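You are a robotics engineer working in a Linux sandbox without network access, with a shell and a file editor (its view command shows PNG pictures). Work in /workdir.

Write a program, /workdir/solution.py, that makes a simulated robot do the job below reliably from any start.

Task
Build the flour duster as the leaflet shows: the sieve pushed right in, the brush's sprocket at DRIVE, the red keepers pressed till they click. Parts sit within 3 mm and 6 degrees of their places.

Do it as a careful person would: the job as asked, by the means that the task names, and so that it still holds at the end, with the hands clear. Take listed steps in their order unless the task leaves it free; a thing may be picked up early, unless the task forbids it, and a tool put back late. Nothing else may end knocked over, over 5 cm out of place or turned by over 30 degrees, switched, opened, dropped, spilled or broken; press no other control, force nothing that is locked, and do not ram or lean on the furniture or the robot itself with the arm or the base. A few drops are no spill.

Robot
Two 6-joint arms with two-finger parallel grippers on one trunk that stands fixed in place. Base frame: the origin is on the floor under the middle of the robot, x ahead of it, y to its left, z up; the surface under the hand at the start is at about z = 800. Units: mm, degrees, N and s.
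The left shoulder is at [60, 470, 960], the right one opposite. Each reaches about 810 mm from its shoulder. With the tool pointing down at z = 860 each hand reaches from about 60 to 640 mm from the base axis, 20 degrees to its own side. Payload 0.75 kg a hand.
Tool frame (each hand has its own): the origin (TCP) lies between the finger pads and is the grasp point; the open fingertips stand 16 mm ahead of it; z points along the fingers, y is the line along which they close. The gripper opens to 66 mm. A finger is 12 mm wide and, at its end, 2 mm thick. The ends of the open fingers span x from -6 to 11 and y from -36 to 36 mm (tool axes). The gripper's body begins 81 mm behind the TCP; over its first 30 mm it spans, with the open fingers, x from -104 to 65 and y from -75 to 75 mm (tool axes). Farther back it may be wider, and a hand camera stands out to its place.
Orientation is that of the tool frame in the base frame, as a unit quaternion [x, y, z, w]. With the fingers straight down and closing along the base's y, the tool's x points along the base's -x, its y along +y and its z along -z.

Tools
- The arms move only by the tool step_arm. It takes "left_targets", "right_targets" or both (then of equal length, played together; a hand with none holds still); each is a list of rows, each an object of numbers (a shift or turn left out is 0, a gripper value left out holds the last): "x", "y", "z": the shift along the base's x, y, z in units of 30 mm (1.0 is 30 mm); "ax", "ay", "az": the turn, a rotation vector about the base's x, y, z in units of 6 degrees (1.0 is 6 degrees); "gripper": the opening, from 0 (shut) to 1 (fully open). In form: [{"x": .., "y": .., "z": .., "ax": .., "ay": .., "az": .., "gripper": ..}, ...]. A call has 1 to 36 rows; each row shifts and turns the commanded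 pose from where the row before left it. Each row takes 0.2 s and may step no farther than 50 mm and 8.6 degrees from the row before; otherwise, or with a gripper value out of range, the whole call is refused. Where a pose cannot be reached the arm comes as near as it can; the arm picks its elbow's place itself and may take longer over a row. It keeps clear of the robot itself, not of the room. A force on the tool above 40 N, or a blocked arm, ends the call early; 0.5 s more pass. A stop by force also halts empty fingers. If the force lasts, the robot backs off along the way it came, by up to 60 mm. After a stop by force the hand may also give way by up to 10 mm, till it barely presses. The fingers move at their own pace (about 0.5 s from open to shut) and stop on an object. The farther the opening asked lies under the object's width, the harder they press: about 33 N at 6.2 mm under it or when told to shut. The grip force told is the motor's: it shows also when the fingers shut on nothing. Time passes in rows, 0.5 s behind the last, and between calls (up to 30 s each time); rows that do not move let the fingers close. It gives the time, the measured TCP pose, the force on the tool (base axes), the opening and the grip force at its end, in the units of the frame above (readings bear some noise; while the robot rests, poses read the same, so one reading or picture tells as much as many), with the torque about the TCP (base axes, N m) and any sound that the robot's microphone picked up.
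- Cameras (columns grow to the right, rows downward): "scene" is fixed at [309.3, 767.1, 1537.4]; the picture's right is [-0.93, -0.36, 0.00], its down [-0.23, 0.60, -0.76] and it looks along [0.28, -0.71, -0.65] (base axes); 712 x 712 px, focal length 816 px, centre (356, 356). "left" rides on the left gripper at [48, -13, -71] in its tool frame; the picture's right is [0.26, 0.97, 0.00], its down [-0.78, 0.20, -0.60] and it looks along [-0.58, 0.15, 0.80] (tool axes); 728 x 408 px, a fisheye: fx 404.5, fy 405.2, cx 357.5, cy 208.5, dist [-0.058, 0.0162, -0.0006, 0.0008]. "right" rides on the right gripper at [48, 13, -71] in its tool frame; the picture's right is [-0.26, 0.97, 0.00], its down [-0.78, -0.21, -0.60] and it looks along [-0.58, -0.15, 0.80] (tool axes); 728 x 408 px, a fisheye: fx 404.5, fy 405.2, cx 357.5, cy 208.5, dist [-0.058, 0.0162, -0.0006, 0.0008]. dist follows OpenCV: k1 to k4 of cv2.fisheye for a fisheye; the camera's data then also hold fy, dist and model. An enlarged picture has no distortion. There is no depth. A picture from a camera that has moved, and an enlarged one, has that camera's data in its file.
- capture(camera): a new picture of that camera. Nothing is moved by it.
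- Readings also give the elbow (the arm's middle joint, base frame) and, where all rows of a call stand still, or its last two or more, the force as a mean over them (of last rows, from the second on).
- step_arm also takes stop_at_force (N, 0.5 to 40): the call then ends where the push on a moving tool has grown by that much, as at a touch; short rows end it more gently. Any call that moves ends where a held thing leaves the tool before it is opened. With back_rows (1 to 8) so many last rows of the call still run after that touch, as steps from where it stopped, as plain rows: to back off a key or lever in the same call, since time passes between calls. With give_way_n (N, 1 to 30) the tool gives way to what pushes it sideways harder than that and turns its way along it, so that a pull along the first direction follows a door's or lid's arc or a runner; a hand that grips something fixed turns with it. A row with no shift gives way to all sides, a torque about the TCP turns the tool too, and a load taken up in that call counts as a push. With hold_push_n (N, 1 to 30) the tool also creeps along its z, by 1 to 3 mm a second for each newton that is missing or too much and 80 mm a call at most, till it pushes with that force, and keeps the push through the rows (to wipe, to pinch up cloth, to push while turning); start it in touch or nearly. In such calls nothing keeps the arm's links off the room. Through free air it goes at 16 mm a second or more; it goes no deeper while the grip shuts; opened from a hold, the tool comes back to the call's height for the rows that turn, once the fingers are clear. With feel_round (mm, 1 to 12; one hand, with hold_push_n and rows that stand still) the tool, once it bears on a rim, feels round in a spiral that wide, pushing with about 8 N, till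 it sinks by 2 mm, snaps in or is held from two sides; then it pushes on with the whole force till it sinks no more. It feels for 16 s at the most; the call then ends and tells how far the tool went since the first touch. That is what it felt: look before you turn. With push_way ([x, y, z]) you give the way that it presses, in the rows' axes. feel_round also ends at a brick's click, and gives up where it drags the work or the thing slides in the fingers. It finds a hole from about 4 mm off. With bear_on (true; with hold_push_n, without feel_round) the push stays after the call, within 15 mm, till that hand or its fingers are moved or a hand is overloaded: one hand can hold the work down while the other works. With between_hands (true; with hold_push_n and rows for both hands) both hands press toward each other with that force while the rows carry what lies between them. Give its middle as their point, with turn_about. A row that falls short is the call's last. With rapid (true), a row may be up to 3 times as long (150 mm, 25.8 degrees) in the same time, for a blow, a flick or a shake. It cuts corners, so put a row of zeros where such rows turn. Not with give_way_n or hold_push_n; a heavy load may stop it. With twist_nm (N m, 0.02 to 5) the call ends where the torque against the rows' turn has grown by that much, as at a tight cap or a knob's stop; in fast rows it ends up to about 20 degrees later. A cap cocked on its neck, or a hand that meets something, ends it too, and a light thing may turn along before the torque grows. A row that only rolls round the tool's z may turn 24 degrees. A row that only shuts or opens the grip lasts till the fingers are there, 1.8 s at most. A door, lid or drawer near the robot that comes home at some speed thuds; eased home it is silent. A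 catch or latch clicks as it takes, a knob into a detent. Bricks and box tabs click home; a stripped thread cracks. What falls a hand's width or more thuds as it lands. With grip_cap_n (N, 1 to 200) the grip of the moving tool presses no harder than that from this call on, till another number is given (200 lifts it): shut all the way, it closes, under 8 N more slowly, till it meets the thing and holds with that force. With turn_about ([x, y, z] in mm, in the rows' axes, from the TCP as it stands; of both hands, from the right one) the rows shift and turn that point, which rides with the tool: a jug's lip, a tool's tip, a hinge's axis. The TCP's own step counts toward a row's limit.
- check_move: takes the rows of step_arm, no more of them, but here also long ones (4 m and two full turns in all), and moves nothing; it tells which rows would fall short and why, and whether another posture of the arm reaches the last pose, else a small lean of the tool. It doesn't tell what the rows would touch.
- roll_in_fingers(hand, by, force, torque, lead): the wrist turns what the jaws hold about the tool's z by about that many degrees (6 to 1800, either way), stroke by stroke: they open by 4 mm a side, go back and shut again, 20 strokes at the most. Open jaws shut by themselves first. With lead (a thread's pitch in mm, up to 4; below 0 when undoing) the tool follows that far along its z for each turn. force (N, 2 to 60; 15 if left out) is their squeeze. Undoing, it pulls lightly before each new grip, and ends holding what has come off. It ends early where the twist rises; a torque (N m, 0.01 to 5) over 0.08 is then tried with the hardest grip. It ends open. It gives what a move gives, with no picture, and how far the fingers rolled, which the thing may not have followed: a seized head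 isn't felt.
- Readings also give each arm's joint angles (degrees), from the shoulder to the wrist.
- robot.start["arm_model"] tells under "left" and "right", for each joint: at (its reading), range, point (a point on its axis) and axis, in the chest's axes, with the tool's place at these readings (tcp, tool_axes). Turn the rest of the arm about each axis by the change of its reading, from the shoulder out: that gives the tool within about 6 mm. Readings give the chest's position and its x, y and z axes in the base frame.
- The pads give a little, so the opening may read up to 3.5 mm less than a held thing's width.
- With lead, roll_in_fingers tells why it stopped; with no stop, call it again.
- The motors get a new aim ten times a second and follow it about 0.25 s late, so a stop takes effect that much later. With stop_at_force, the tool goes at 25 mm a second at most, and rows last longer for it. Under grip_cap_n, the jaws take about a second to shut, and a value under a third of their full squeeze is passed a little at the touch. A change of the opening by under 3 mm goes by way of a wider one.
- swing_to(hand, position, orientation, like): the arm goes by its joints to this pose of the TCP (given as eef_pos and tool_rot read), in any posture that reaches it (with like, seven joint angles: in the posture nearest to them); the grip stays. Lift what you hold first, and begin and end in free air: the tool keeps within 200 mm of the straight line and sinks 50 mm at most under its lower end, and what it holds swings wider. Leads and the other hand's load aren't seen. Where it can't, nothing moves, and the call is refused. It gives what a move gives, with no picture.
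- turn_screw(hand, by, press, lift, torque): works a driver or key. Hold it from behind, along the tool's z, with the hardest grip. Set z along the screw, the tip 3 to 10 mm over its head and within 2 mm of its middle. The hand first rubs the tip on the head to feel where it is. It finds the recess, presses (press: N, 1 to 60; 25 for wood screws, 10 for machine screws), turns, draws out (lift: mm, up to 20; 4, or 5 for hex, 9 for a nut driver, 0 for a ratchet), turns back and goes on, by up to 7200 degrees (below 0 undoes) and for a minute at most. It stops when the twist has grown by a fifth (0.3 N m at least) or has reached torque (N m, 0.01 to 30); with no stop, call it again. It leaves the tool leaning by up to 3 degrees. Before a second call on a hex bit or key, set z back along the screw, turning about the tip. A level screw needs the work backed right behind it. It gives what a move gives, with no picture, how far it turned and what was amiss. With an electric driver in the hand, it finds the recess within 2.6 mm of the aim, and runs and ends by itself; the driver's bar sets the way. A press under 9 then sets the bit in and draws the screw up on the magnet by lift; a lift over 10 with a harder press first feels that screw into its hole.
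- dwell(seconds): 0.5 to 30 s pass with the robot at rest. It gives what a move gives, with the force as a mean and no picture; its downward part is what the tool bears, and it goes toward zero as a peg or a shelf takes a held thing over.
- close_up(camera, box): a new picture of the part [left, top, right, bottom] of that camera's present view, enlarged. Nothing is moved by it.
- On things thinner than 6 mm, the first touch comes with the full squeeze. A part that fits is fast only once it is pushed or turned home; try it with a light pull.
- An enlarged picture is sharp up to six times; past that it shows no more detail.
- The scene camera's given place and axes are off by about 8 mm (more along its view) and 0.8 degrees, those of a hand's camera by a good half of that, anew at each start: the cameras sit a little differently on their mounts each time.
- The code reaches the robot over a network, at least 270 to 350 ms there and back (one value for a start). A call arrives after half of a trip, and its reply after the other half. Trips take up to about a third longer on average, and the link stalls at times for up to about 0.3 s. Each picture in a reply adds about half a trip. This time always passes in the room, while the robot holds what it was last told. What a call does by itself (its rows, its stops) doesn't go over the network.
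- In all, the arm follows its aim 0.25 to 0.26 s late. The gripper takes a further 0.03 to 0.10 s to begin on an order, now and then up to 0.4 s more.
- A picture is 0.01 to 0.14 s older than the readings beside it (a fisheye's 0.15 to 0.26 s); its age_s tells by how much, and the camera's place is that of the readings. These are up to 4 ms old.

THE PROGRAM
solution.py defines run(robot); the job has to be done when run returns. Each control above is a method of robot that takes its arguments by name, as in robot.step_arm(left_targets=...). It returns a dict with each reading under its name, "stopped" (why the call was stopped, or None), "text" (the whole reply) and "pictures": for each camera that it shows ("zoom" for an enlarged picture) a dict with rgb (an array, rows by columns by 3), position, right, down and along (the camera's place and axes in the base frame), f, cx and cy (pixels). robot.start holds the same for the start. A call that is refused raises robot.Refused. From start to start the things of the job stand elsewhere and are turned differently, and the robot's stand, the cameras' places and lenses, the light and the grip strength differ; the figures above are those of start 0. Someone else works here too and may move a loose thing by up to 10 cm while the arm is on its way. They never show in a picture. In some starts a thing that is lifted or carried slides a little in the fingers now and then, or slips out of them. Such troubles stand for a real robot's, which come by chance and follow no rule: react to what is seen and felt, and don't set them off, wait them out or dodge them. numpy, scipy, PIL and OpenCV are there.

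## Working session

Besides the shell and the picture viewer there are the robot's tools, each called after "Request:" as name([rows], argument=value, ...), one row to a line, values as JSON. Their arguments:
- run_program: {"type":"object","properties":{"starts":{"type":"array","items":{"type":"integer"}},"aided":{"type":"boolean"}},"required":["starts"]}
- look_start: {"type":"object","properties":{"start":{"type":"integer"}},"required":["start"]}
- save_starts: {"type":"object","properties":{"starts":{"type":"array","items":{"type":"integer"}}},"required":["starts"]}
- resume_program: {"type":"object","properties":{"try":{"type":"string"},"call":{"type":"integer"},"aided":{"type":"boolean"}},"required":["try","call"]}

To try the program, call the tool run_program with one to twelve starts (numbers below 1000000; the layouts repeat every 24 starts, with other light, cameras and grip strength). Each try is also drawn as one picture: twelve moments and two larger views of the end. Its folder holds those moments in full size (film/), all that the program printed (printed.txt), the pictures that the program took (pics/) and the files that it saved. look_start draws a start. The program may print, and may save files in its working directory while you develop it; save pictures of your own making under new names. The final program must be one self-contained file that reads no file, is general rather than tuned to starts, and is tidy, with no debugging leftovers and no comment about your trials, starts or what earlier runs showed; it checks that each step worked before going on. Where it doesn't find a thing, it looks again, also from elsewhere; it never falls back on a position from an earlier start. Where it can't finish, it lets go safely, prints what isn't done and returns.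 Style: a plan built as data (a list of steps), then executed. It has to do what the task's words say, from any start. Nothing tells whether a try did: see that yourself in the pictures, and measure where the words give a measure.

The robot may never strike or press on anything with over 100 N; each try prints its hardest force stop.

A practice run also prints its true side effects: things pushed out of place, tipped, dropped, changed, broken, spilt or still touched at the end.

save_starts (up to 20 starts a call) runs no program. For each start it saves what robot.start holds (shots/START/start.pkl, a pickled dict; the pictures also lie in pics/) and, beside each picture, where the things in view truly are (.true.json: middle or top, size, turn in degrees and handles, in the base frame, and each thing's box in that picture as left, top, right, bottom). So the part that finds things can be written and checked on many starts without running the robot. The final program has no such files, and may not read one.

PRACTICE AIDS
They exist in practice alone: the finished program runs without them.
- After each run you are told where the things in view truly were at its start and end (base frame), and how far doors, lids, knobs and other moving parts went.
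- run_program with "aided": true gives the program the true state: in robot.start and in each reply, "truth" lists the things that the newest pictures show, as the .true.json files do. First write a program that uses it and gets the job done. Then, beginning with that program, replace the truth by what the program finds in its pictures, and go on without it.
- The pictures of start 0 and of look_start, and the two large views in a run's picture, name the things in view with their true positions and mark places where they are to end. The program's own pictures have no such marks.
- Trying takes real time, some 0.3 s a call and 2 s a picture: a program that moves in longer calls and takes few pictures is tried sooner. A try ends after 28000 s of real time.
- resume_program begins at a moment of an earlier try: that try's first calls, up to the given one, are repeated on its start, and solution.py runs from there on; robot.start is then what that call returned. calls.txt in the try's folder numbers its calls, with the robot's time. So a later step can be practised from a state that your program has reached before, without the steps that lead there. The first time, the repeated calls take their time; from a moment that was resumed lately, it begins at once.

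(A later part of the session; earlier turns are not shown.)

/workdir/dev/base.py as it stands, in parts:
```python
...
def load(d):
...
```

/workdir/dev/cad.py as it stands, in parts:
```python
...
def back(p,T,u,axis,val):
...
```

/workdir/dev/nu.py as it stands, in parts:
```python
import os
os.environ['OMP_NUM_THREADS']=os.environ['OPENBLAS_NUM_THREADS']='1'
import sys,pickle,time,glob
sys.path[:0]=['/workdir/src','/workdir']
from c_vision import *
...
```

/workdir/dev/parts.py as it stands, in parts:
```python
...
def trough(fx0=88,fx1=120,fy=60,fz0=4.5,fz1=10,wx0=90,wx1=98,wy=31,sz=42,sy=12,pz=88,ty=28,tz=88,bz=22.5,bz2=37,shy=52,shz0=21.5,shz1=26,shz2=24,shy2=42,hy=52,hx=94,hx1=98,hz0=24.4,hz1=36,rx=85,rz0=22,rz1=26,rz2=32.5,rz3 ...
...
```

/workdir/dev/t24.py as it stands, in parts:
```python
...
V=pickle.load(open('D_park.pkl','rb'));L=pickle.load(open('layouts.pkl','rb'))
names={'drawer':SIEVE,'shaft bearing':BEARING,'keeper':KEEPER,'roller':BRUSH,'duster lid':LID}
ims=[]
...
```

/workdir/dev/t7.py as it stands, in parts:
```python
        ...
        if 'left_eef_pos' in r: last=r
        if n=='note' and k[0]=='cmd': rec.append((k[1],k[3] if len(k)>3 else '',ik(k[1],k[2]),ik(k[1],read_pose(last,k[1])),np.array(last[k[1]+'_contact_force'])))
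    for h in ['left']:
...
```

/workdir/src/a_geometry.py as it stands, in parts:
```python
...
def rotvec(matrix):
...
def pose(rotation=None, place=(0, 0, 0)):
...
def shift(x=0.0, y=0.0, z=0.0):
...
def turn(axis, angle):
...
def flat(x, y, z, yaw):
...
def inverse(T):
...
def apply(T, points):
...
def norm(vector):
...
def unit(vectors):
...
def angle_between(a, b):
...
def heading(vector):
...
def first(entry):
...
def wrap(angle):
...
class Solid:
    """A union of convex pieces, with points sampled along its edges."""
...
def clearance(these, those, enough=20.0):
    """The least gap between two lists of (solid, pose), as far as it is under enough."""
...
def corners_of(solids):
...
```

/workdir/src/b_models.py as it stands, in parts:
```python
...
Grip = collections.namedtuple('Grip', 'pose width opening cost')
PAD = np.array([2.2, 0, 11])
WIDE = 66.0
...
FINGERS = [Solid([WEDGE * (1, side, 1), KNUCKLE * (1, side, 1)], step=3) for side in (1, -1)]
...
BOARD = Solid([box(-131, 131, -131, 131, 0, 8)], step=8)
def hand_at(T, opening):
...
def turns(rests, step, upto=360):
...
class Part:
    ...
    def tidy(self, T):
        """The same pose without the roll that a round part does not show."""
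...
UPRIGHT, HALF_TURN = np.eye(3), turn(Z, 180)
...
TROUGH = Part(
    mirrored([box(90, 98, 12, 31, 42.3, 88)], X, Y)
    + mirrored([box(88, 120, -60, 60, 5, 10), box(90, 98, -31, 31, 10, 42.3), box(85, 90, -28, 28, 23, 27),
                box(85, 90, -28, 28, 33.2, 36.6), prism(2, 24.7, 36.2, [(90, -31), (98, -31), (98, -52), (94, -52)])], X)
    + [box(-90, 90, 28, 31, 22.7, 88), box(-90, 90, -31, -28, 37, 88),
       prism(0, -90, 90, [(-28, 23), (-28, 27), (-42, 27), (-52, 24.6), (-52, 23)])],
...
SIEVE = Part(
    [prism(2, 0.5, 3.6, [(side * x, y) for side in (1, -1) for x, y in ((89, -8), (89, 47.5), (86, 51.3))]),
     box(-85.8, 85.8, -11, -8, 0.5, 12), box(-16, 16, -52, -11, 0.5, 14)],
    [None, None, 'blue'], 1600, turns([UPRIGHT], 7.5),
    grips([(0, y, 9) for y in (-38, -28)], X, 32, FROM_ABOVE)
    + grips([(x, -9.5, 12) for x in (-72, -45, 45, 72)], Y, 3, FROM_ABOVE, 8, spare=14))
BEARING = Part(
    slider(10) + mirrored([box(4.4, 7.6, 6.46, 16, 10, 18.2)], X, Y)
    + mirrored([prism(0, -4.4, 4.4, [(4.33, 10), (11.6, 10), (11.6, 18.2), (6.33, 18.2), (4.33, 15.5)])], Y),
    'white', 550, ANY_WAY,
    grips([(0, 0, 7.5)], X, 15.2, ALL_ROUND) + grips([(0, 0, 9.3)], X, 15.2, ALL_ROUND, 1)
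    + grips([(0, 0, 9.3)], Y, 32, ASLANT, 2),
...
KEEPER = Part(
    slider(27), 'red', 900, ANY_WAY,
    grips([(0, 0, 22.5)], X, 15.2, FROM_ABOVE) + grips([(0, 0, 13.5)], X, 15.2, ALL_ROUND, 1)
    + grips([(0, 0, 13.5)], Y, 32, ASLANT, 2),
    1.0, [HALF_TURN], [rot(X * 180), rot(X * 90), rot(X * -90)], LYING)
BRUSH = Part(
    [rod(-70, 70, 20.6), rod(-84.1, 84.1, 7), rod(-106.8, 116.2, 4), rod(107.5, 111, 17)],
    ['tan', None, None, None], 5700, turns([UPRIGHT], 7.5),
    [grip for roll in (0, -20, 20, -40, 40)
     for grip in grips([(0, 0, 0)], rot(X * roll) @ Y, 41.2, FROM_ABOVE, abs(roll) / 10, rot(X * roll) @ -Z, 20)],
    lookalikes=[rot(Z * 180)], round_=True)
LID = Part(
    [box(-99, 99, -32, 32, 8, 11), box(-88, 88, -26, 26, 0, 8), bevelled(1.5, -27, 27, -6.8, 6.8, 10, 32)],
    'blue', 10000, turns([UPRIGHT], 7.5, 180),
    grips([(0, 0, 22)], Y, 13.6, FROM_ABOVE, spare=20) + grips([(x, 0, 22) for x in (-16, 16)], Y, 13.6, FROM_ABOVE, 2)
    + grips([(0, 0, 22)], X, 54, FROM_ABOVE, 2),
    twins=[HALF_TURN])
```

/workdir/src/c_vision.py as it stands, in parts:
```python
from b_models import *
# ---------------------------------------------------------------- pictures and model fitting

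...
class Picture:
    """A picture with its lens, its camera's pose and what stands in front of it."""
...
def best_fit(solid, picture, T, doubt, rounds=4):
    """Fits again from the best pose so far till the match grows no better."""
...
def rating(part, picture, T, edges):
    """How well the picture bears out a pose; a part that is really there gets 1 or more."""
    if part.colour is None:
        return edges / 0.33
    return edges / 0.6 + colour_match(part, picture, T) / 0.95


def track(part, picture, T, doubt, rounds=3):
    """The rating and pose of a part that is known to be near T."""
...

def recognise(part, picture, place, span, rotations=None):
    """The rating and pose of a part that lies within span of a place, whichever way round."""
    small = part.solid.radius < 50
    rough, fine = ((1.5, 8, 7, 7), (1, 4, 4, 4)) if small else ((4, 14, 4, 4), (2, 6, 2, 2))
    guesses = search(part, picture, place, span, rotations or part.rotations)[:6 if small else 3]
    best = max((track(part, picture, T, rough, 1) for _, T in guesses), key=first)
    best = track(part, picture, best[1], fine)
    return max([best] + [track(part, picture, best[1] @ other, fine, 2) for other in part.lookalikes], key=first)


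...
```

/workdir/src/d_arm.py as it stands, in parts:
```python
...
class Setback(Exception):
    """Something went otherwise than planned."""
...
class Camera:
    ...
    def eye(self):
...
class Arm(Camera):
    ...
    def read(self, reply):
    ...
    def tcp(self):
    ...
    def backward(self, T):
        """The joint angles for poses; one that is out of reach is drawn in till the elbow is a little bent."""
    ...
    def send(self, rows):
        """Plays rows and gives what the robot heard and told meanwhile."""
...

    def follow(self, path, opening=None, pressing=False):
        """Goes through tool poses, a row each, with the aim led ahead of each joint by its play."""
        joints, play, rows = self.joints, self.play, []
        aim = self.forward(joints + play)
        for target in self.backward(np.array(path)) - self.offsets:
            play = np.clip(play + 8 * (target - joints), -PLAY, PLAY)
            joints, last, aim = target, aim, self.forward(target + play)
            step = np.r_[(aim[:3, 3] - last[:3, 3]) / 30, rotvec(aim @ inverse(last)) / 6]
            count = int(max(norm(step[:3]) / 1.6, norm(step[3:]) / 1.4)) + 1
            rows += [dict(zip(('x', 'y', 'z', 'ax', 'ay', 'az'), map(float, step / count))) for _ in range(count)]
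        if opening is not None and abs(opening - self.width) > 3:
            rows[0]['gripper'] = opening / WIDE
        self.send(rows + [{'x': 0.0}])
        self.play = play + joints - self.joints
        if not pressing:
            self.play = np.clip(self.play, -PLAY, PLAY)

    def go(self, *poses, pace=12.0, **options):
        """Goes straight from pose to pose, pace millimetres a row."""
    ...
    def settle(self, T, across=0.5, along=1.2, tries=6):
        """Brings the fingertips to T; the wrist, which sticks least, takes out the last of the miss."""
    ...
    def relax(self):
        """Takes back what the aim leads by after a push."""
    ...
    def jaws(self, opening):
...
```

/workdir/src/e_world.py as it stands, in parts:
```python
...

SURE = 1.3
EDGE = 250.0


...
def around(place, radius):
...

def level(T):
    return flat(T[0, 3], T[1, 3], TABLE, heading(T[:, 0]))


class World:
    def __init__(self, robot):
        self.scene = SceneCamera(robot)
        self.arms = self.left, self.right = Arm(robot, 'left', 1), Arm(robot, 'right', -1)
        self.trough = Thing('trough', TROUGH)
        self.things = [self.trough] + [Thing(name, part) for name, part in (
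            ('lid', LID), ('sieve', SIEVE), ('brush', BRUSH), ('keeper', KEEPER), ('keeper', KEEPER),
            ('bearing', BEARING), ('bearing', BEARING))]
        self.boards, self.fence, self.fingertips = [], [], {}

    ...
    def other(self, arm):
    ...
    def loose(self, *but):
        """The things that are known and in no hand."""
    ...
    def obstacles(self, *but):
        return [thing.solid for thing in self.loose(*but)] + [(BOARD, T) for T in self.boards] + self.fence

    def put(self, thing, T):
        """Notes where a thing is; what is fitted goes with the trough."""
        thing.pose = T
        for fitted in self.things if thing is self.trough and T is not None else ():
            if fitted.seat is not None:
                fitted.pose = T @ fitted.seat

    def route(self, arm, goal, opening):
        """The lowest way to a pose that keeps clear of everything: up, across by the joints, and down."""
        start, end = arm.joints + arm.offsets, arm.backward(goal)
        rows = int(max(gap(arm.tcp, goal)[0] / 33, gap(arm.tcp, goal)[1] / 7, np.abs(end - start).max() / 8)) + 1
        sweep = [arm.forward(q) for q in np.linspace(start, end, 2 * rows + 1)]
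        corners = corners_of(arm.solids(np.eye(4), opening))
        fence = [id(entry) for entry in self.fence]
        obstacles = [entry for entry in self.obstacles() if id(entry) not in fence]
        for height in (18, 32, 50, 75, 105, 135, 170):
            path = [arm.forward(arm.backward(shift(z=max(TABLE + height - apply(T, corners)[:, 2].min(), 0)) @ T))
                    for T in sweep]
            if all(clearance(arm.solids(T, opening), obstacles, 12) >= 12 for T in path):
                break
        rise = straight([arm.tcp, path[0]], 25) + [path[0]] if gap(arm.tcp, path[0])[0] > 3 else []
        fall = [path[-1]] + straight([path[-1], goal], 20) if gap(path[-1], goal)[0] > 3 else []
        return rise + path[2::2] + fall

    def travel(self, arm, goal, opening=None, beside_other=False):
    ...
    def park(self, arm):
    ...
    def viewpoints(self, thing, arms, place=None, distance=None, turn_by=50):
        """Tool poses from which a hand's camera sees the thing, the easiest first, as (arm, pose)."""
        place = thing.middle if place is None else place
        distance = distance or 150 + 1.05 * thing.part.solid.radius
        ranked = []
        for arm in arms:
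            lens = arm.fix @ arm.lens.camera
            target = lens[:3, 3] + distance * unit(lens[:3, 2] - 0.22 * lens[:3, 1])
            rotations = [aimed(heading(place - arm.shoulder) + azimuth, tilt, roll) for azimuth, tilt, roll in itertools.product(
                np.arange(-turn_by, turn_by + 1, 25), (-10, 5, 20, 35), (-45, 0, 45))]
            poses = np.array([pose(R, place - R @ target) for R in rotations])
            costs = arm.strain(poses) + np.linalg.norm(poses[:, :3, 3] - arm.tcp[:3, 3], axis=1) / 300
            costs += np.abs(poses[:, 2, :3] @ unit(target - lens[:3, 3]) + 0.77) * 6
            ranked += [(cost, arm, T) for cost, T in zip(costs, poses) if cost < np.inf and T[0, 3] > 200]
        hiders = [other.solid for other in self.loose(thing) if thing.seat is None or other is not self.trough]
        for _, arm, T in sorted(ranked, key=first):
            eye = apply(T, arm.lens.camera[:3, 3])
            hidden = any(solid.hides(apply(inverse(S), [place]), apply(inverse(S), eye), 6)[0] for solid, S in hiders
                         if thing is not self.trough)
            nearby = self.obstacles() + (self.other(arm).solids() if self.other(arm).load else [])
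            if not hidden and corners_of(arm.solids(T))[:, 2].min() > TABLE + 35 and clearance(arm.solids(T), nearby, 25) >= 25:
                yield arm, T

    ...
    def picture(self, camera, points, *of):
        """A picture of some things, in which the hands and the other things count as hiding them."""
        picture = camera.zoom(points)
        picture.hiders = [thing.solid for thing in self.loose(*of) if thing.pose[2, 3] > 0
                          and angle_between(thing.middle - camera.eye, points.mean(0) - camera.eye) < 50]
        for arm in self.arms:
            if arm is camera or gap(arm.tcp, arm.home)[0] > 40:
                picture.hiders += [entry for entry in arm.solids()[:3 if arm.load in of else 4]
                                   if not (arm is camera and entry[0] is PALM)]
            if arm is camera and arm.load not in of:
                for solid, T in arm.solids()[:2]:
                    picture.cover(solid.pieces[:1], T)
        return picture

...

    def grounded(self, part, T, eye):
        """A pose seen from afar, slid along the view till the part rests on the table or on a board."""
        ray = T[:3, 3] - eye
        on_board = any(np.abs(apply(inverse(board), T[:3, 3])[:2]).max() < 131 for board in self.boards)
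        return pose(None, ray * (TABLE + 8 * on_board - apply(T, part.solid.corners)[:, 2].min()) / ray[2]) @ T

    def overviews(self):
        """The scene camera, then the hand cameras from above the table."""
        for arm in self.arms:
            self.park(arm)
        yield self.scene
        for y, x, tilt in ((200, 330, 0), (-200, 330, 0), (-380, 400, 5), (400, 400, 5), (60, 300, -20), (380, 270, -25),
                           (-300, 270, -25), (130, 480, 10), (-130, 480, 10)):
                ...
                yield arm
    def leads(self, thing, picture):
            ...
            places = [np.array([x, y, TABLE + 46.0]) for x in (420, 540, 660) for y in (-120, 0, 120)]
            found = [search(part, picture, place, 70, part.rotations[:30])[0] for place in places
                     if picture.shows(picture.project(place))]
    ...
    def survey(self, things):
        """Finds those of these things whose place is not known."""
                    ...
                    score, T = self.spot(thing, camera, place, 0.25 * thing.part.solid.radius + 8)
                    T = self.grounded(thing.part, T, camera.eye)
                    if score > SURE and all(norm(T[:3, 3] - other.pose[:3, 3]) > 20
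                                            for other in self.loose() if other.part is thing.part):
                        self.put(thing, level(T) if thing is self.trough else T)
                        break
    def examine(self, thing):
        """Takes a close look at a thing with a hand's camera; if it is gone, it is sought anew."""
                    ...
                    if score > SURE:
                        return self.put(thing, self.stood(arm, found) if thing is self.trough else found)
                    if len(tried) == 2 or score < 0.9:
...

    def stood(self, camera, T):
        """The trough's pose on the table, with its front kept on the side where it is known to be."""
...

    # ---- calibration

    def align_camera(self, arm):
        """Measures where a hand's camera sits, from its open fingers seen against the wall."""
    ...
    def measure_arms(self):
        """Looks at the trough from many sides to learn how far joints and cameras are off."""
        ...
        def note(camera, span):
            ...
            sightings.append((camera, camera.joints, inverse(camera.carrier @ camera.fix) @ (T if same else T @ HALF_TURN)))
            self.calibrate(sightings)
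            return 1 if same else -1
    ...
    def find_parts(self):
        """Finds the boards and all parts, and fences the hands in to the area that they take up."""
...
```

```bash
cd /workdir/src; python - <<'E'
s=open('e_world.py').read()
old=s[s.index("    def stood(self, camera, T):"):s.index("    # ---- calibration")]
new='''    def stood(self, T, eye):
        """The trough's pose level on the table, its front on the side where it is known to be."""
        ray = apply(T, TROUGH.solid.middle) - eye
        middle = eye + ray * (TABLE + TROUGH.solid.middle[2] - eye[2]) / ray[2]
        T = flat(middle[0], middle[1], TABLE, heading(T[:, 0]))
        return T @ HALF_TURN if self.front is not None and T[:3, 1] @ self.front > 0 else T

'''
s=s.replace(old,new)
old=s[s.index("    def grounded(self"):s.index("    def overviews")]
new='''    def grounded(self, part, T, eye):
        """A pose seen from afar, slid along the view till the part rests on the table or on a board."""
        ray = T[:3, 3] - eye
        on_board = any(np.abs(apply(inverse(board), T[:3, 3])[:2]).max() < 131 for board in self.boards)
        return pose(None, ray * (TABLE + 8 * on_board - apply(T, part.solid.corners)[:, 2].min()) / ray[2]) @ T

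'''
s=s.replace(old,new)
s=s.replace("T = self.grounded(thing.part, T, camera.eye)\n","T = self.stood(T, camera.eye) if thing is self.trough else self.grounded(thing.part, T, camera.eye)\n")
s=s.replace("self.put(thing, level(T) if thing is self.trough else T)","self.put(thing, T)")
s=s.replace("self.stood(arm, found)","self.stood(found, arm.eye)")
s=s.replace('''def level(T):
    return flat(T[0, 3], T[1, 3], TABLE, heading(T[:, 0]))


''','')
s=s.replace("self.boards, self.fence, self.fingertips = [], [], {}","self.boards, self.fence, self.fingertips, self.front = [], [], {}, None")
s=s.replace('''        for fitted in self.things if thing is self.trough and T is not None else ():
            if fitted.seat is not None:
                fitted.pose = T @ fitted.seat
''','''        if thing is self.trough:
            self.front = -T[:3, 1]
            for fitted in self.things:
                if fitted.seat is not None:
                    fitted.pose = T @ fitted.seat
''')
s=s.replace(""" if thing.pose[2, 3] > 0
                          and angle_between""","""
                          if angle_between""")
s=s.replace("""        fence = [id(entry) for entry in self.fence]
        obstacles = [entry for entry in self.obstacles() if id(entry) not in fence]
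""","""        obstacles = self.obstacles()
""")
s=s.replace("[(BOARD, T) for T in self.boards] + self.fence\n","[(BOARD, T) for T in self.boards]\n")
s=s.replace("nearby = self.obstacles() + (","nearby = self.obstacles() + self.fence + (")
s=s.replace("SURE = 1.3\nEDGE = 250.0\n","SURE = 1.3\n")
open('e_world.py','w').write(s)
s=open('c_vision.py').read()
s=s.replace("return edges / 0.33","return edges / 0.29")
s=s.replace("""    return max([best] + [track(part, picture, best[1] @ other, fine, 2) for other in part.lookalikes], key=first)
""","""    rivals = [track(part, picture, best[1] @ other, fine, 2) for other in part.lookalikes]
    return max([best] + rivals, key=lambda found: found[0] + 0.06 * found[1][2, 2])
""")
s=s.replace("a part that is really there gets 1 or more","a part that is really there gets about 1.5 to 2")
s=s.replace("def recognise(part, picture, place, span, rotations=None):","def recognise(part, picture, place, span):").replace("rotations or part.rotations","part.rotations")
open('c_vision.py','w').write(s)
E
cat > f_skills.py <<'E'
from e_world import *
# ---------------------------------------------------------------- handling the parts

# seat: the part's pose in the trough. way: offsets from the seat, in the trough's axes: where the hand looks,
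# where the part is lined up, and the pushes that follow. watched: the other hand's camera does the looking.
Fitting = collections.namedtuple('Fitting', 'part seat way watched', defaults=[False])
Move = collections.namedtuple('Move', 'arm grip goal')

WORK = (385.0, 50.0, -146.0)
NEAR_EDGE = 250.0


class Builder(World):
    def __init__(self, robot, fittings):
        super().__init__(robot)
        self.fittings, self.work, self.reserved = fittings, flat(*WORK[:2], TABLE, WORK[2]), []

    # ---- choosing grips and places

    def holder(self, thing):
        return next((arm for arm in self.arms if arm.load is thing), None)

    def assembly(self, fitting):
        """The trough and all that is in it by the time of a fitting, in the trough's frame."""
        earlier = itertools.takewhile(lambda other: other is not fitting, self.fittings)
        return [(TROUGH.solid, np.eye(4))] + [(other.part.solid, other.seat) for other in earlier]

    def enters(self, fitting, twin, grip):
        """Whether the hand has room to put a part in with this grip, and to let go."""
        end = shift(*np.maximum(fitting.way[-1], 0) * Z) @ fitting.seat @ twin @ grip.pose
        return clearance(hand_at(end, grip.width + 3), self.assembly(fitting), 0.5) >= 0.5

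    def has_room(self, thing, T, grip, margin):
        """Whether the open hand has room round a thing that lies at T."""
        hand = hand_at(T @ grip.pose, grip.opening)
        return (corners_of(hand)[:, 2].min() > TABLE + 0.5
                and clearance(hand, [(thing.part.solid, T)] + [(BOARD, S) for S in self.boards] + self.fence, 0.5) >= 0.5
                and clearance(hand, [other.solid for other in self.loose(thing)], margin) >= margin)

    def moves(self, thing, goals, costs, margin):
        """Moves that take a thing to one of these poses, the easiest first."""
        holder, ranked = self.holder(thing), []
        for arm in [holder] if holder else self.arms:
            grips = [Grip(inverse(arm.hold), arm.width + 1.5, min(arm.width + 10, WIDE), 0)] if holder else thing.part.grips
            poses = np.array([grip.pose for grip in grips])
            taking = np.zeros(1) if holder else arm.strain(thing.pose @ poses) + [grip.cost for grip in grips]
            usable = np.flatnonzero(taking < np.inf)
            total = taking[usable] + arm.strain(goals[:, None] @ poses[usable]) + costs[:, None]
            for column, index in enumerate(usable):
                rows = np.argsort(total[:, column])[:400]
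                ranked += [(total[row, column], arm, grips[index], row) for row in rows if total[row, column] < np.inf]
        takes = {}
        for _, arm, grip, row in sorted(ranked, key=first):
            if id(grip) not in takes:
                takes[id(grip)] = bool(holder) or self.has_room(thing, thing.pose, grip, margin)
            if takes[id(grip)]:
                yield Move(arm, grip, row)

    def move_in(self, thing, fitting):
        """A move that fits the thing straight away, if there is one. Its goal is the twin to be used."""
        twins = thing.part.twins
        seats = np.array([self.trough.pose @ fitting.seat @ twin for twin in twins])
        return next((move._replace(goal=twins[move.goal]) for move in self.moves(thing, seats, np.zeros(len(seats)), 2)
                     if self.enters(fitting, twins[move.goal], move.grip)), None)

    def onward(self, part, places, fitting):
        """How much trouble it will be to fit a part from each of these poses."""
        trouble = np.full(len(places), np.inf)
        upright = np.array([grip.pose for grip in part.grips if grip.pose[2, 2] < -0.6 and grip.cost < 5][::3])
        final = [(grip, twin) for grip in part.grips if grip.pose[2, 2] < -0.6 for twin in part.twins]
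        for arm in self.arms:
            strains = arm.strain(np.array([self.work @ fitting.seat @ twin @ grip.pose for grip, twin in final]))
            ranked = sorted(zip(strains + [grip.cost for grip, _ in final], final), key=first)
            good = list(itertools.islice(((cost, grip.pose) for cost, (grip, twin) in ranked
                                          if cost < np.inf and self.enters(fitting, twin, grip)), 5))
            if good:
                far = np.linalg.norm(places[:, :2, 3] - arm.shoulder[:2], axis=1) / 100
                direct = (arm.strain(places[:, None] @ np.array([T for _, T in good])) + [cost for cost, _ in good]).min(1)
                trouble = np.min([trouble, direct, 16 + far + arm.strain(places[:, None] @ upright).min(1), 45 + 3 * far], 0)
        return trouble

    def move_aside(self, thing, fitting):
        """A move that sets the thing down out of the way, where it is easier to fit from."""
        part, others = thing.part, self.obstacles(thing) + self.reserved
        extent = corners_of(self.obstacles(thing))
        probe = Solid([box(-20, 20, -20, 20, 0, 20)], step=10)
        spots = [np.array([x, y, TABLE]) for x in range(300, 640, 35) for y in range(-420, 520, 35)
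                 if y < extent[:, 1].max() and clearance([(probe, shift(x, y, TABLE))], others, 25) >= 25]
        rests = part.rests if thing.pose[2, 2] < 0.6 else part.rests[:1]
        lying = [pose(R, (*-(R @ part.solid.middle)[:2], -(part.solid.corners @ R[2]).min()))
                 for R in turns(rests, 15, 180 if len(part.twins) > len(rests) else 360)]
        places = np.array([shift(*spot) @ T for spot in spots for T in lying])
        places = places[(places[:, 0, :3] @ part.solid.corners.T).min(1) + places[:, 0, 3] > NEAR_EDGE + 15]
        costs = self.onward(part, places, fitting) + np.linalg.norm(places[:, :3, 3] - thing.pose[:3, 3], axis=1) / 150
        costs += 3 * (np.abs(places[:, 2, 1]) > 0.9)
        free = {}
        for margin in (5, 0.5):
            for move in self.moves(thing, places, costs, margin):
                if move.goal not in free:
                    free[move.goal] = clearance([(part.solid, places[move.goal])], others, 28) >= 28
                if free[move.goal] and self.has_room(thing, places[move.goal], move.grip, 8):
                    return move._replace(goal=places[move.goal])
        raise Setback('no hand can take the %s' % thing.name)

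    # ---- taking and setting down

    def refine(self, thing, camera, place=None, radius=None):
        """Measures a thing that is known within a few millimetres. Gives the rating and the pose."""
        place = thing.middle if place is None else place
        picture = self.picture(camera, around(place, radius or thing.part.solid.radius + 10), thing)
        doubt = (2.5, 3, 4, 4) if thing.part.solid.radius < 50 else (3, 3, 1.5, 1.5)
        score, T = track(thing.part, picture, thing.pose, doubt)
        return score, thing.part.tidy(T)

    def take(self, thing, arm, grip):
        self.travel(arm, thing.pose @ grip.pose @ shift(z=-38), grip.opening)
        score, T = self.refine(thing, arm)
        if score < 1.1 or gap(T @ grip.pose, thing.pose @ grip.pose)[0] > 9:
            raise Setback('the %s is not where it was' % thing.name)
        self.put(thing, T)
        target = T @ grip.pose
        arm.go(target @ shift(z=-20))
        arm.settle(target @ shift(z=-20), 0.8, 3)
        arm.go(target, pace=7)
        arm.settle(target, 0.8, 1.0, 3)
        miss = inverse(arm.tcp) @ target
        miss[1, 3] = 0
        arm.jaws(0)
        if not -4.5 < arm.width - grip.width < 2.5:
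            self.release(arm, grip.opening)
            raise Setback('the fingers missed the %s' % thing.name)
        arm.load, arm.hold = thing, miss @ inverse(grip.pose)

    def lift(self, arm):
        arm.go(shift(z=22) @ arm.tcp)

    def release(self, arm, opening, back=35):
        """Opens the fingers and draws them back."""
        if arm.load:
            self.put(arm.load, arm.tcp @ arm.hold)
        arm.load = None
        arm.jaws(opening)
        arm.go(arm.tcp @ shift(z=-back))

    def measure_hold(self, arm, picture):
        """Measures how the thing lies in the fingers now."""
        thing = arm.load
        doubt = (2, 3, 5, 5) if thing.part.solid.radius < 50 else (3, 3, 3, 2)
        T, edges = best_fit(thing.part.solid, picture, arm.tcp @ arm.hold, doubt)
        if edges < 0.3:
            T, edges = max([(T, edges)] + [best_fit(thing.part.solid, picture, arm.tcp @ shift(z=16) @ turn(Y, angle) @ shift(z=-16) @ arm.hold, 2 * np.array(doubt))
                                           for angle in (-30, -15, 0, 15, 30)], key=lambda found: found[1])
        thing.pose = thing.part.tidy(T)
        arm.hold = inverse(arm.tcp) @ thing.pose
        return edges

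    def set_down(self, arm, place):
        thing = arm.load
        self.travel(arm, shift(z=18) @ place @ inverse(arm.hold))
        self.measure_hold(arm, self.picture(arm, around(apply(arm.tcp @ arm.hold, thing.part.solid.middle), thing.part.solid.radius + 10), thing))
        target = place @ inverse(arm.hold)
        if arm.strain(shift(z=2) @ target) == np.inf:
            raise Setback('the %s has shifted in the fingers' % thing.name)
        arm.settle(shift(z=10) @ target, 2, 3, 3)
        arm.go(shift(z=-1) @ target, pace=4)
        arm.go(shift(z=min(target[2, 3] - 1 - arm.tcp[2, 3], 0)) @ arm.tcp, pace=4)
        self.release(arm, arm.width + 12)

    def put_aside(self, thing, fitting):
        move = self.move_aside(thing, fitting)
        if not move.arm.load:
            self.take(thing, move.arm, move.grip)
            self.lift(move.arm)
        self.set_down(move.arm, move.goal)

    # ---- bringing the trough within reach

    def haul_path(self, goals):
        """Trough poses from where it stands to one of these (x, y, heading), clear of the boards and of most parts."""
        start = np.array([*self.trough.pose[:2, 3], heading(self.trough.pose[:, 0])])
        obstacles = [(apply(T, solid.skin[::len(solid.skin) // 70 + 1])[:, :2], solid is BOARD)
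                     for solid, T in self.obstacles(self.trough) if all(T is not thing.pose or thing.seat is None for thing in self.things)]
        chance, best = np.random.default_rng(0), (np.inf,)
        for trial in range(150 * len(goals) ** 0.5 // 1 * 1 and 500):
            goal = np.array(goals[trial % len(goals)], float)
            goal[2] = start[2] + wrap(goal[2] - start[2])
            via = start + (goal - start) * np.r_[[chance.uniform(0.3, 1)] * 2, chance.uniform(0, 1)]
            via += chance.normal(size=3) * (15, 30, 25) * chance.uniform(0, 1) * min(norm(goal - start) / 150, 1)
            length = sum(np.hypot(norm(leg[:2]), 2.2 * leg[2]) for leg in (via - start, goal - via))
            legs = [np.linspace(a, b, int(np.hypot(norm((b - a)[:2]), 2.2 * (b - a)[2]) / 12) + 2)[1:] for a, b in ((start, via), (via, goal))]
            path = np.vstack(legs)
            c, s = np.cos(np.radians(path[:, 2:])), np.sin(np.radians(path[:, 2:]))
            reach = 120 * np.abs(c[:, 0]) + 60 * np.abs(s[:, 0])
            cost = length / 100 + norm(goal[:2] - WORK[:2]) / 12
            cost += np.maximum(NEAR_EDGE - 5 - path[:, 0] + reach, 0).max() + np.maximum(path[:, 0] + reach - 780, 0).mean()
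            for points, board in obstacles:
                dx, dy = points[:, 0] - path[:, :1], points[:, 1] - path[:, 1:2]
                apart = np.maximum(np.abs(dx * c + dy * s) - 120, np.abs(dy * c - dx * s) - 60).min(1)
                cost += (np.maximum(16 - apart, 0) ** 2).sum() / 100 if board else 2.0 * (apart.min() < 14)
            best = min(best, (cost, trial, path))
        return [flat(x, y, TABLE, yaw) for x, y, yaw in best[2]]

    def stroke(self, path):
        """The grip that takes the trough farthest along a path, as a move whose goal is that much of the path."""
        poses, ranked = np.array([self.trough.pose] + path), []
        for arm in self.arms:
            strains = arm.strain(poses[:, None] @ np.array([grip.pose for grip in TROUGH.grips]))
            for grip, strain in zip(TROUGH.grips, strains.T):
                steps = int(np.cumprod(strain < np.inf).sum()) - 1
                steps = min(steps, 7 if grip.cost > 2 else 14 if grip.cost else steps)
                if steps > 0:
                    ranked.append((strain[0] + strain[:steps + 1].mean() + 2 * grip.cost - 0.7 * steps, Move(arm, grip, path[:steps])))
        for _, move in sorted(ranked, key=first):
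            if self.has_room(self.trough, self.trough.pose, move.grip, 1):
                return move
        raise Setback('no hand can take the trough')

    def bring_trough(self):
        """Slides the trough to where both hands reach it, after clearing its way and the room before its front."""
        goals = [(WORK[0] + dx, WORK[1] + dy, WORK[2]) for dx in (-10, 0, 15) for dy in (-30, -15, 0, 15, 30)]
        for _ in range(16):
            path = self.haul_path(goals)
            self.work, goals = path[-1], [(*path[-1][:2, 3], WORK[2])]
            arrived = gap(self.trough.pose, self.work)[0] < 12 and gap(self.trough.pose, self.work)[1] < 5
            outline = Solid([box(-120, 120, -60, 60, 0, 88)], step=10)
            self.reserved = [(outline, T) for T in path[::-2]] + [(Solid([box(-90, 90, -165, 0, 0, 88)], step=10), self.work)]
            in_way = [thing for thing in self.loose(self.trough)
                      if thing.seat is None and clearance([thing.solid], self.reserved, 12) < 12]
            held = [arm.load for arm in self.arms if arm.load]
            if held or in_way:
                thing = (held or sorted(in_way, key=lambda thing: thing.pose[0, 3]))[0]
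                if not held:
                    self.examine(thing)
                if held or clearance([thing.solid], self.reserved, 12) < 12:
                    self.put_aside(thing, next(fitting for fitting in self.fittings if fitting.part is thing.part))
            elif arrived:
                self.work = self.trough.pose
                return
            else:
                arm, grip, stretch = self.stroke(path)
                self.take(self.trough, arm, grip)
                try:
                    arm.follow([T @ grip.pose for T in stretch])
                finally:
                    self.release(arm, grip.opening)
                self.examine(self.trough)
        raise Setback('the trough does not come')

    # ---- fitting

    def line_up(self, arm, fitting):
        """Measures the held thing and the trough in one picture."""
        thing, camera = arm.load, arm
        thing.pose = arm.tcp @ arm.hold
        if fitting.watched:
            camera = self.other(arm)
            view = next(self.viewpoints(self.trough, [camera], apply(self.trough.pose, (0, 0, 75)), 270), None)
            self.travel(*view, beside_other=True)
        points = around(thing.middle - 15 * Z, thing.part.solid.radius + 30)
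        picture = self.picture(camera, points, thing, self.trough)
        hiders = picture.hiders
        picture.hiders = hiders + [self.trough.solid]
        held = self.measure_hold(arm, picture)
        picture.hiders = hiders + [thing.solid]
        T, edges = best_fit(TROUGH.solid, picture, self.trough.pose, (3, 3, 0.5, 1.2))
        if edges < 0.25 or held < 0.25:
            raise Setback('the %s and the trough cannot be made out' % thing.name)
        self.put(self.trough, T)

    def insert(self, arm, fitting, twin):
        thing = arm.load

        def tool_at(offset):
            return self.trough.pose @ shift(*offset) @ fitting.seat @ twin @ inverse(arm.hold)

        hover, ready, *pushes = fitting.way
        self.travel(arm, tool_at(hover))
        arm.settle(tool_at(hover), 2, 3, 3)
        self.line_up(arm, fitting)
        if not self.enters(fitting, twin, Grip(inverse(arm.hold), arm.width, 0, 0)) or arm.strain(tool_at(ready)) == np.inf:
            raise Setback('the %s has shifted in the fingers' % thing.name)
        arm.settle(tool_at(hover), 1.5, 3, 3)
        arm.go(tool_at(ready), pace=5)
        arm.settle(tool_at(ready), 0.4, 1.2)
        start = arm.tcp
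        for offset in pushes:
            target = pose(start[:3, :3], start[:3, 3] + tool_at(offset)[:3, 3] - tool_at(ready)[:3, 3])
            way = unit(target[:3, 3] - arm.tcp[:3, 3])
            arm.go(target, pace=4, pressing=True)
            if (target[:3, 3] - arm.tcp[:3, 3]) @ way > 7:
                arm.go(start, tool_at(hover), pace=6)
                raise Setback('the %s does not go in' % thing.name)
        arm.relax()
        self.release(arm, arm.width + 5, 50)
        thing.seat = fitting.seat @ twin
        self.put(self.trough, self.trough.pose)

    def fit(self, fitting):
        """Takes a part, if need be by way of the table, and puts it in."""
        spare = [thing for thing in self.things if thing.part is fitting.part and thing.seat is None]
        self.survey(spare)
        thing = max(spare, key=lambda thing: thing.pose[1, 3] + 1000 * bool(self.holder(thing)))
        for _ in range(5):
            if not self.holder(thing):
                self.examine(thing)
            move = self.move_in(thing, fitting)
            if move:
                if not move.arm.load:
                    self.take(thing, move.arm, move.grip)
                    self.lift(move.arm)
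                return self.insert(move.arm, fitting, move.goal)
            self.put_aside(thing, fitting)
        raise Setback('the %s cannot be brought into a good grip' % thing.name)

    def recover(self):
        """After a setback: notes what has left the fingers and takes empty hands out of touch."""
        for arm in self.arms:
            arm.send([{'x': 0.0}])
            if arm.load and arm.width < 1.5:
                thing, arm.load = arm.load, None
                thing.pose = self.grounded(thing.part, arm.tcp @ arm.hold, arm.tcp[:3, 3] + 1e4 * Z)
            elif arm.load:
                arm.load.pose = arm.tcp @ arm.hold

    def stand_clear(self):
        for arm in self.arms:
            self.park(arm)
E
sed -i 's/for trial in range(150 \* len(goals) \*\* 0.5 \/\/ 1 \* 1 and 500):/for trial in range(500):/' f_skills.py
cat > g_main.py <<'E'
from f_skills import *
# ---------------------------------------------------------------- the plan

SIEVE_IN = Fitting(SIEVE, shift(0, -23.3, 26.5), [(0, -86, 6), (0, -70, 1.5), (0, -48, 0.8), (0, 3, 0.8)])
BEARINGS_IN = [Fitting(BEARING, shift(x, 0, 42.3), [(0, 0, 57), (0, 0, 49), (0, 0, 36), (0, 0, -2)]) for x in (-94, 94)]
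BRUSH_IN = Fitting(BRUSH, shift(0, 0, 56.3), [(0, 0, 62), (0, 0, 42), (0, 0, 30)], True)
KEEPERS_IN = [Fitting(KEEPER, shift(x, 0, 60.5), [(0, 0, 39), (0, 0, 31), (0, 0, 18), (0, 0, -4)]) for x in (-94, 94)]
LID_ON = Fitting(LID, shift(0, 0, 80), [(0, 0, 24), (0, 0, 12), (0, 0, -3)], True)
FITTINGS = [SIEVE_IN, *BEARINGS_IN, BRUSH_IN, *KEEPERS_IN, LID_ON]

PLAN = [
    ('align the left camera', lambda job: job.align_camera(job.left)),
    ('align the right camera', lambda job: job.align_camera(job.right)),
    ('measure the arms', lambda job: job.measure_arms()),
    ('find the parts', lambda job: job.find_parts()),
    ('bring the trough within reach', lambda job: job.bring_trough()),
    ('push the sieve in', lambda job: job.fit(SIEVE_IN)),
    ('seat the bearing opposite DRIVE', lambda job: job.fit(BEARINGS_IN[0])),
    ('seat the bearing at DRIVE', lambda job: job.fit(BEARINGS_IN[1])),
    ('lay the brush in', lambda job: job.fit(BRUSH_IN)),
    ('click in the keeper opposite DRIVE', lambda job: job.fit(KEEPERS_IN[0])),
    ('click in the keeper at DRIVE', lambda job: job.fit(KEEPERS_IN[1])),
    ('put the lid on', lambda job: job.fit(LID_ON)),
    ('take the hands away', lambda job: job.stand_clear()),
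]


def carry_out(job, name, step, tries=6):
    for _ in range(tries):
        try:
            step(job)
            return True
        except Setback as setback:
            print('%s: %s' % (name, setback))
            job.recover()
    return False


def run(robot):
    job = Builder(robot, FITTINGS)
    for done, (name, step) in enumerate(PLAN):
        if not carry_out(job, name, step):
            print('Not done: ' + ', '.join(name for name, _ in PLAN[done:]))
            return
    print('The flour duster is built.')
E
cat > ../dev/hooks.py <<'E'
"""dev harness: logging, checkpoints, resume. solution.py = `from hooks import run` + settings"""
import os
os.environ['OMP_NUM_THREADS']=os.environ['OPENBLAS_NUM_THREADS']='1'
import sys,pickle,time,traceback,shutil,io,glob,builtins
if not os.path.exists('src'): shutil.copytree('/workdir/src','src',ignore=shutil.ignore_patterns('__pycache__'))
sys.path.insert(0,os.path.abspath('src'))
import g_main,f_skills,e_world,d_arm,c_vision,b_models
from g_main import *
cv2.setNumThreads(1)
np.set_printoptions(precision=1,suppress=True,linewidth=200)
LOG=open('trace.txt','w',buffering=1);S=type('S',(),{})();S.n=0;S.t=0;S.truth=[];S.pic=0;S.last=None
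def say(*a): print('[%d %.0fs]'%(S.n,S.t),*a,file=LOG)
NAMES={id(v):k for k,v in vars(b_models).items() if isinstance(v,(Part,Solid))}
NAMES.update({id(v.solid):k+'.solid' for k,v in vars(b_models).items() if isinstance(v,Part)})
class Robot:
    def __init__(s,r): s.r=r;s.start=r.start;s.Refused=r.Refused;s.f=open('moves.pkl','wb')
    def __getattr__(s,name):
        def call(**k):
            r=getattr(s.r,name)(**k);S.n+=1;S.t=r.get('time_s',S.t)
            if 'pictures' in r and r.get('truth') is not None and r['pictures']: S.truth=r['truth']
            if r.get('stopped'): say('STOPPED',r['stopped'])
            snd=[l for l in r['text'].split('\n') if 'sound' in l.lower() or 'click' in l or 'thud' in l]
            if snd: say('SOUND',snd)
            pickle.dump((S.n,name,k,{a:b for a,b in r.items() if a!='pictures'}),s.f);s.f.flush()
            return r
        return call
def vec(T): return np.r_[T[:3,3],rotvec(T)]
def where(T): return '(%.1f %.1f %.1f y%.1f t%.1f)'%(*(T[:3,3]-(0,0,800)),heading(T[:,0]),angle_between(T[:3,2],Z))
TN={'trough':'trough','sieve':'drawer','bearing':'shaft bearing','keeper':'keeper','brush':'roller','lid':'duster lid'}
OFF={'trough':(0,0,44),'brush':(5,0,0),'sieve':(0,0,7),'lid':(0,0,16)}
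def err(name,part,T):
    c=apply(T,OFF.get(name,part.solid.middle));ts=[t for t in S.truth if t['name'].endswith(TN[name])]
    if not ts: return ''
    t=min(ts,key=lambda t:norm(t['centre']-c));per=360/len(part.twins)
    return 'err %s y%.0f tilt %s'%(c-t['centre'],(heading(T[:,0])-t['yaw']+per/2)%per-per/2,t.get('tilt'))
def shot(picture,items,tag):
    S.pic+=1;os.makedirs('fits',exist_ok=True);im=picture.rgb[:,:,::-1].copy()
    for solid,T in items:
        for a in outline(solid,picture,T,500)[1]: cv2.circle(im,tuple(np.round((a-.5)*8).astype(int)),7,(255,255,0),-1,cv2.LINE_AA,3)
    name='fits/%03d_%s'%(S.n,tag);cv2.imwrite(name+'.jpg',im,[1,88])
    pickle.dump(dict(rgb=cv2.imencode('.png',picture.rgb)[1],camera=picture.camera,focal=picture.focal,centre=picture.centre,fisheye=picture.fisheye,covered=cv2.imencode('.png',picture.covered)[1],
        hiders=[(NAMES.get(id(s)) or 'FINGERS[%d]'%FINGERS.index(s),T) for s,T in picture.hiders],items=[(NAMES[id(s)],T) for s,T in items]),open(name+'.pkl','wb'))
def wrap_(cls,name,after=None,before=None):
    if not hasattr(cls,name): return
    f=getattr(cls,name)
    def g(*a,**k):
        if before: before(*a,**k)
        t=time.process_time();r=f(*a,**k)
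        if after: S.dt=time.process_time()-t;after(r,*a,**k)
        return r
    setattr(cls,name,g)
def keep(r,*a,**k): S.last=r
wrap_(World,'picture',keep)
def seen(tag):
    def f(r,job,thing,cam,*a,**k):
        say(tag,thing.name,cam.name,'%.2f'%r[0],where(r[1]),err(thing.name,thing.part,r[1]),'%.1fs'%S.dt);shot(S.last,[(thing.part.solid,r[1])],tag+'_'+thing.name)
    return f
wrap_(World,'spot',seen('spot'));wrap_(Builder,'refine',seen('refine'))
wrap_(World,'calibrate',lambda r,job,s:say('calib %.2f'%r,job.left.offsets,job.right.offsets,where(job.trough.pose),'%.1fs'%S.dt))
wrap_(World,'align_camera',lambda r,job,arm:say('fix',arm.name,vec(arm.fix)))
def hb(job,arm,*a,**k): S.hold=arm.hold
def ha(r,job,arm,p,*a,**k):
    say('hold',arm.load.name,'%.2f'%r,'w%.1f'%arm.width,'moved',np.r_[apply(arm.hold@inverse(S.hold),PAD)-PAD,rotvec(arm.hold@inverse(S.hold))],err(arm.load.name,arm.load.part,arm.load.pose));shot(p,[arm.load.solid],'hold_'+arm.load.name)
wrap_(Builder,'measure_hold',ha,hb)
def lb(job,*a,**k): S.tr=job.trough.pose
def la(r,job,arm,f,*a,**k):
    say('line_up trough moved',vec(inverse(S.tr@f.seat)@job.trough.pose@f.seat),err('trough',TROUGH,job.trough.pose));shot(S.last,[job.trough.solid],'lineup')
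wrap_(Builder,'line_up',la,lb)
def sb(arm,*a,**k): S.n0=S.n
wrap_(Arm,'settle',lambda r,arm,T,*a,**k:S.n>S.n0 and say('  settle',S.n-S.n0,vec(shift(z=-16)@inverse(arm.tcp)@T@shift(z=16)),a),sb)
def fa(r,arm,path,*a,**k):
    if k.get('pressing'): say('  push lag',path[-1][:3,3]-arm.tcp[:3,3],'F',arm.reply[arm.name+'_contact_force'],'w',arm.width)
wrap_(Arm,'follow',fa)
def tk(job,thing,arm,g): say('take',thing.name,arm.name,'w%.0f'%g.width,'pad',apply(g.pose,PAD),'tilt %.0f'%angle_between((thing.pose@g.pose)[:3,2],-Z),'q',arm.backward(thing.pose@g.pose).round())
wrap_(Builder,'take',lambda r,job,thing,arm,g:say('  took w',arm.width),tk)
wrap_(Builder,'set_down',None,lambda job,arm,T:say('set_down',arm.load.name,where(T),'q',arm.backward(T@inverse(arm.hold)).round()))
wrap_(Builder,'move_aside',lambda r,*a:say('move_aside %.1fs'%S.dt))
wrap_(Builder,'stroke',lambda r,job,path:say('stroke',len(r.goal),'of',len(path),'to',where(r.goal[-1]),'goal',where(path[-1])))
wrap_(Builder,'insert',None,lambda job,arm,f,tw:say('insert',arm.load.name,'q',arm.backward(job.trough.pose@f.seat@tw@inverse(arm.hold)).round()))
class Pk(pickle.Pickler):
    def persistent_id(s,o):
        if isinstance(o,Robot): return 'robot'
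        if o is FITTINGS: return 'FITTINGS'
        if isinstance(o,Fitting): return 'FITTINGS[%d]'%[id(f) for f in FITTINGS].index(id(o))
        if isinstance(o,Picture): return ('lens',o.camera,dict(rgb=np.zeros((*o.size[::-1],3),np.uint8)[:0].tolist(),size=o.size,f=o.focal[0],fy=o.focal[1],cx=o.centre[0],cy=o.centre[1],dist=o.fisheye,model='fisheye' if o.fisheye is not None else None))
        return NAMES.get(id(o)) if isinstance(o,(Part,Solid)) else None
class Un(pickle.Unpickler):
    def persistent_load(s,k):
        if k=='robot': return S.robot
        if k[0]=='lens': return Picture({**k[2],'rgb':np.zeros((*k[2]['size'][::-1],3),np.uint8)},k[1])
        return eval(k)
def checkpoint(job,i): Pk(open('ck_%d.pkl'%i,'wb')).dump((job,S.n));say('== step',i,PLAN[i][0] if i<len(PLAN) else 'end')
def printed(*a):
    say('PRINT',*a)
    if not S.quiet: builtins.print(*a)
g_main.print=f_skills.print=e_world.print=printed
def main(robot,resume=None,upto=99,extra=None,quiet=False):
    S.robot=robot=Robot(robot);i0=0;S.quiet=quiet
    try:
        if resume:
            d,i0=resume;job,S.n=Un(open('/workdir/runs/%s/ck_%d.pkl'%(d,i0),'rb')).load()
        else: job=Builder(robot,FITTINGS)
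        for i,(name,step) in list(enumerate(PLAN))[i0:upto]:
            checkpoint(job,i)
            if not carry_out(job,name,step):
                printed('Not done:',name)
                if hasattr(job,'give_up'): job.give_up()
                break
        else: checkpoint(job,i+1) if upto>i0 else 0
        if extra: extra(job)
    except Exception:
        say(traceback.format_exc());print(traceback.format_exc()[-500:])
    say('cpu %.0f'%time.process_time())
E
cat > ../solution.py <<'E'
import sys; sys.path.insert(0,'/workdir/dev')
import hooks
def run(robot): hooks.main(robot,upto=5)
E
cd /tmp && rm -rf tt && mkdir tt && cd tt && python -c "
import sys,time; t=time.time(); sys.path.insert(0,'/workdir/dev')
import hooks,pickle
from hooks import *
print(time.time()-t)
class R: start=pickle.load(open('/workdir/shots/3/start.pkl','rb')); Refused=Exception
S.robot=Robot(R)
job=Builder(S.robot,FITTINGS)
for a in job.arms: print(a.joints,R.start[a.name+'_joint angles'],gap(a.tcp,a.reading))
checkpoint(job,0); j,n=Un(open('ck_0.pkl','rb')).load(); print(j.left.lens.size)
"
```

```text
3.767167091369629
[-36.    5.7  81.8   0.1  93.2 -35.8] [35.9, 5.8, 0.0, 81.7, -0.1, 93.4, 35.8] (2.842170943040401e-14, 1.5220959910225036e-14)
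[ 61.2  21.4  58.    0.  101.5  60.9] [61.2, 21.4, 0.0, 58.0, 0.1, 101.6, 60.9] (7.105427357601002e-14, 4.673759947002093e-15)
[728 408]
```

Request:
run_program(starts=[2,10,13], aided=true)

```text
start 2: the program ran to its end; ended at 407 s after 218 calls; force stops 0; side effects: none; picture: runs/014_start2/film.png
truly, at the start (base frame, mm): flour duster trough middle [531.0, 21.0, 844.0], turned -136.0 degrees; sieve drawer middle [692.0, 308.0, 824.0], turned -78.0 degrees; shaft bearing middle [588.0, 223.0, 817.0], turned 3.0 degrees; shaft bearing middle [379.0, 255.0, 809.0], turned -24.0 degrees; brush roller middle [551.0, -304.0, 833.0], turned -95.0 degrees; duster lid middle [680.0, -311.0, 824.0], turned -95.0 degrees; bearing keeper middle [534.0, 456.0, 819.0], turned 12.0 degrees; bearing keeper middle [584.0, 298.0, 821.0], turned -122.0 degrees; green fittings board middle [626.0, -306.0, 818.0], turned -95.0 degrees
truly, at the end (base frame, mm): flour duster trough middle [390.0, 42.0, 844.0], turned -151.0 degrees; sieve drawer middle [692.0, 308.0, 824.0], turned -78.0 degrees; shaft bearing middle [588.0, 223.0, 817.0], turned 3.0 degrees; shaft bearing middle [435.0, 247.0, 809.0], turned -120.0 degrees; brush roller middle [551.0, -304.0, 833.0], turned -95.0 degrees; duster lid middle [680.0, -311.0, 824.0], turned -95.0 degrees; bearing keeper middle [534.0, 456.0, 819.0], turned 12.0 degrees; bearing keeper middle [584.0, 298.0, 821.0], turned -122.0 degrees
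truly, parts that move: dial turns from 0 (shut) to 355 (open) degrees: 0 at the start, 0 to 0 on the way, 0 at the end

start 10: the program ran to its end; ended at 517 s after 272 calls; force stops 0; side effects: none; picture: runs/014_start10/film.png
truly, at the start (base frame, mm): flour duster trough middle [403.0, 59.0, 844.0], turned 33.0 degrees; sieve drawer middle [441.0, 306.0, 812.0], turned -17.0 degrees; shaft bearing middle [567.0, 21.0, 809.0], turned 175.0 degrees; shaft bearing middle [582.0, 86.0, 809.0], turned 177.0 degrees; brush roller middle [515.0, -231.0, 833.0], turned -82.0 degrees; duster lid middle [650.0, -242.0, 824.0], turned 140.0 degrees; bearing keeper middle [593.0, 343.0, 821.0], turned 96.0 degrees; bearing keeper middle [607.0, 168.0, 813.0], turned 119.0 degrees; green fittings board middle [588.0, -217.0, 818.0], turned -82.0 degrees; green parts board middle [622.0, 361.0, 808.0], turned -84.0 degrees
truly, at the end (base frame, mm): flour duster trough middle [403.0, 59.0, 844.0], turned 33.0 degrees; sieve drawer middle [441.0, 306.0, 812.0], turned -17.0 degrees; shaft bearing middle [567.0, 21.0, 809.0], turned 175.0 degrees; shaft bearing middle [582.0, 86.0, 809.0], turned 177.0 degrees; brush roller middle [515.0, -231.0, 833.0], turned -82.0 degrees; duster lid middle [650.0, -242.0, 824.0], turned 140.0 degrees; bearing keeper middle [593.0, 343.0, 821.0], turned 96.0 degrees; bearing keeper middle [607.0, 168.0, 813.0], turned 119.0 degrees; green fittings board middle [588.0, -217.0, 818.0], turned -82.0 degrees
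truly, parts that move: dial turns from 0 (shut) to 355 (open) degrees: 0 at the start, 0 to 0 on the way, 0 at the end
find the parts: the brush is nowhere to be seen
find the parts: the brush is nowhere to be seen
find the parts: the brush is nowhere to be seen
find the parts: the brush is nowhere to be seen
find the parts: the brush is nowhere to be seen
find the parts: the brush is nowhere to be seen
Not done: find the parts

start 13: the program ran to its end; ended at 264 s after 126 calls; force stops 0; side effects: none; picture: runs/014_start13/film.png
truly, at the start (base frame, mm): flour duster trough middle [666.0, 27.0, 844.0], turned -81.0 degrees; sieve drawer middle [708.0, 380.0, 824.0], turned 96.0 degrees; shaft bearing middle [484.0, 145.0, 809.0], turned -90.0 degrees; shaft bearing middle [486.0, 76.0, 809.0], turned 60.0 degrees; brush roller middle [536.0, -263.0, 833.0], turned -89.0 degrees; duster lid middle [663.0, -313.0, 824.0], turned -83.0 degrees; bearing keeper middle [449.0, 418.0, 813.0], turned -151.0 degrees; bearing keeper middle [540.0, 300.0, 821.0], turned -33.0 degrees; green parts board middle [640.0, 320.0, 808.0], turned -90.0 degrees
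truly, at the end (base frame, mm): flour duster trough middle [396.0, 47.0, 844.0], turned -145.0 degrees; sieve drawer middle [708.0, 380.0, 824.0], turned 96.0 degrees; shaft bearing middle [441.0, 244.0, 809.0], turned -120.0 degrees; shaft bearing middle [442.0, 314.0, 809.0], turned 75.0 degrees; brush roller middle [536.0, -263.0, 833.0], turned -89.0 degrees; duster lid middle [663.0, -313.0, 824.0], turned -83.0 degrees; bearing keeper middle [449.0, 418.0, 813.0], turned -151.0 degrees; bearing keeper middle [540.0, 300.0, 821.0], turned -33.0 degrees; green fittings board middle [610.0, -257.0, 818.0], turned -89.0 degrees
truly, parts that move: dial turns from 0 (shut) to 355 (open) degrees: 0 at the start, 0 to 0 on the way, 0 at the end
```

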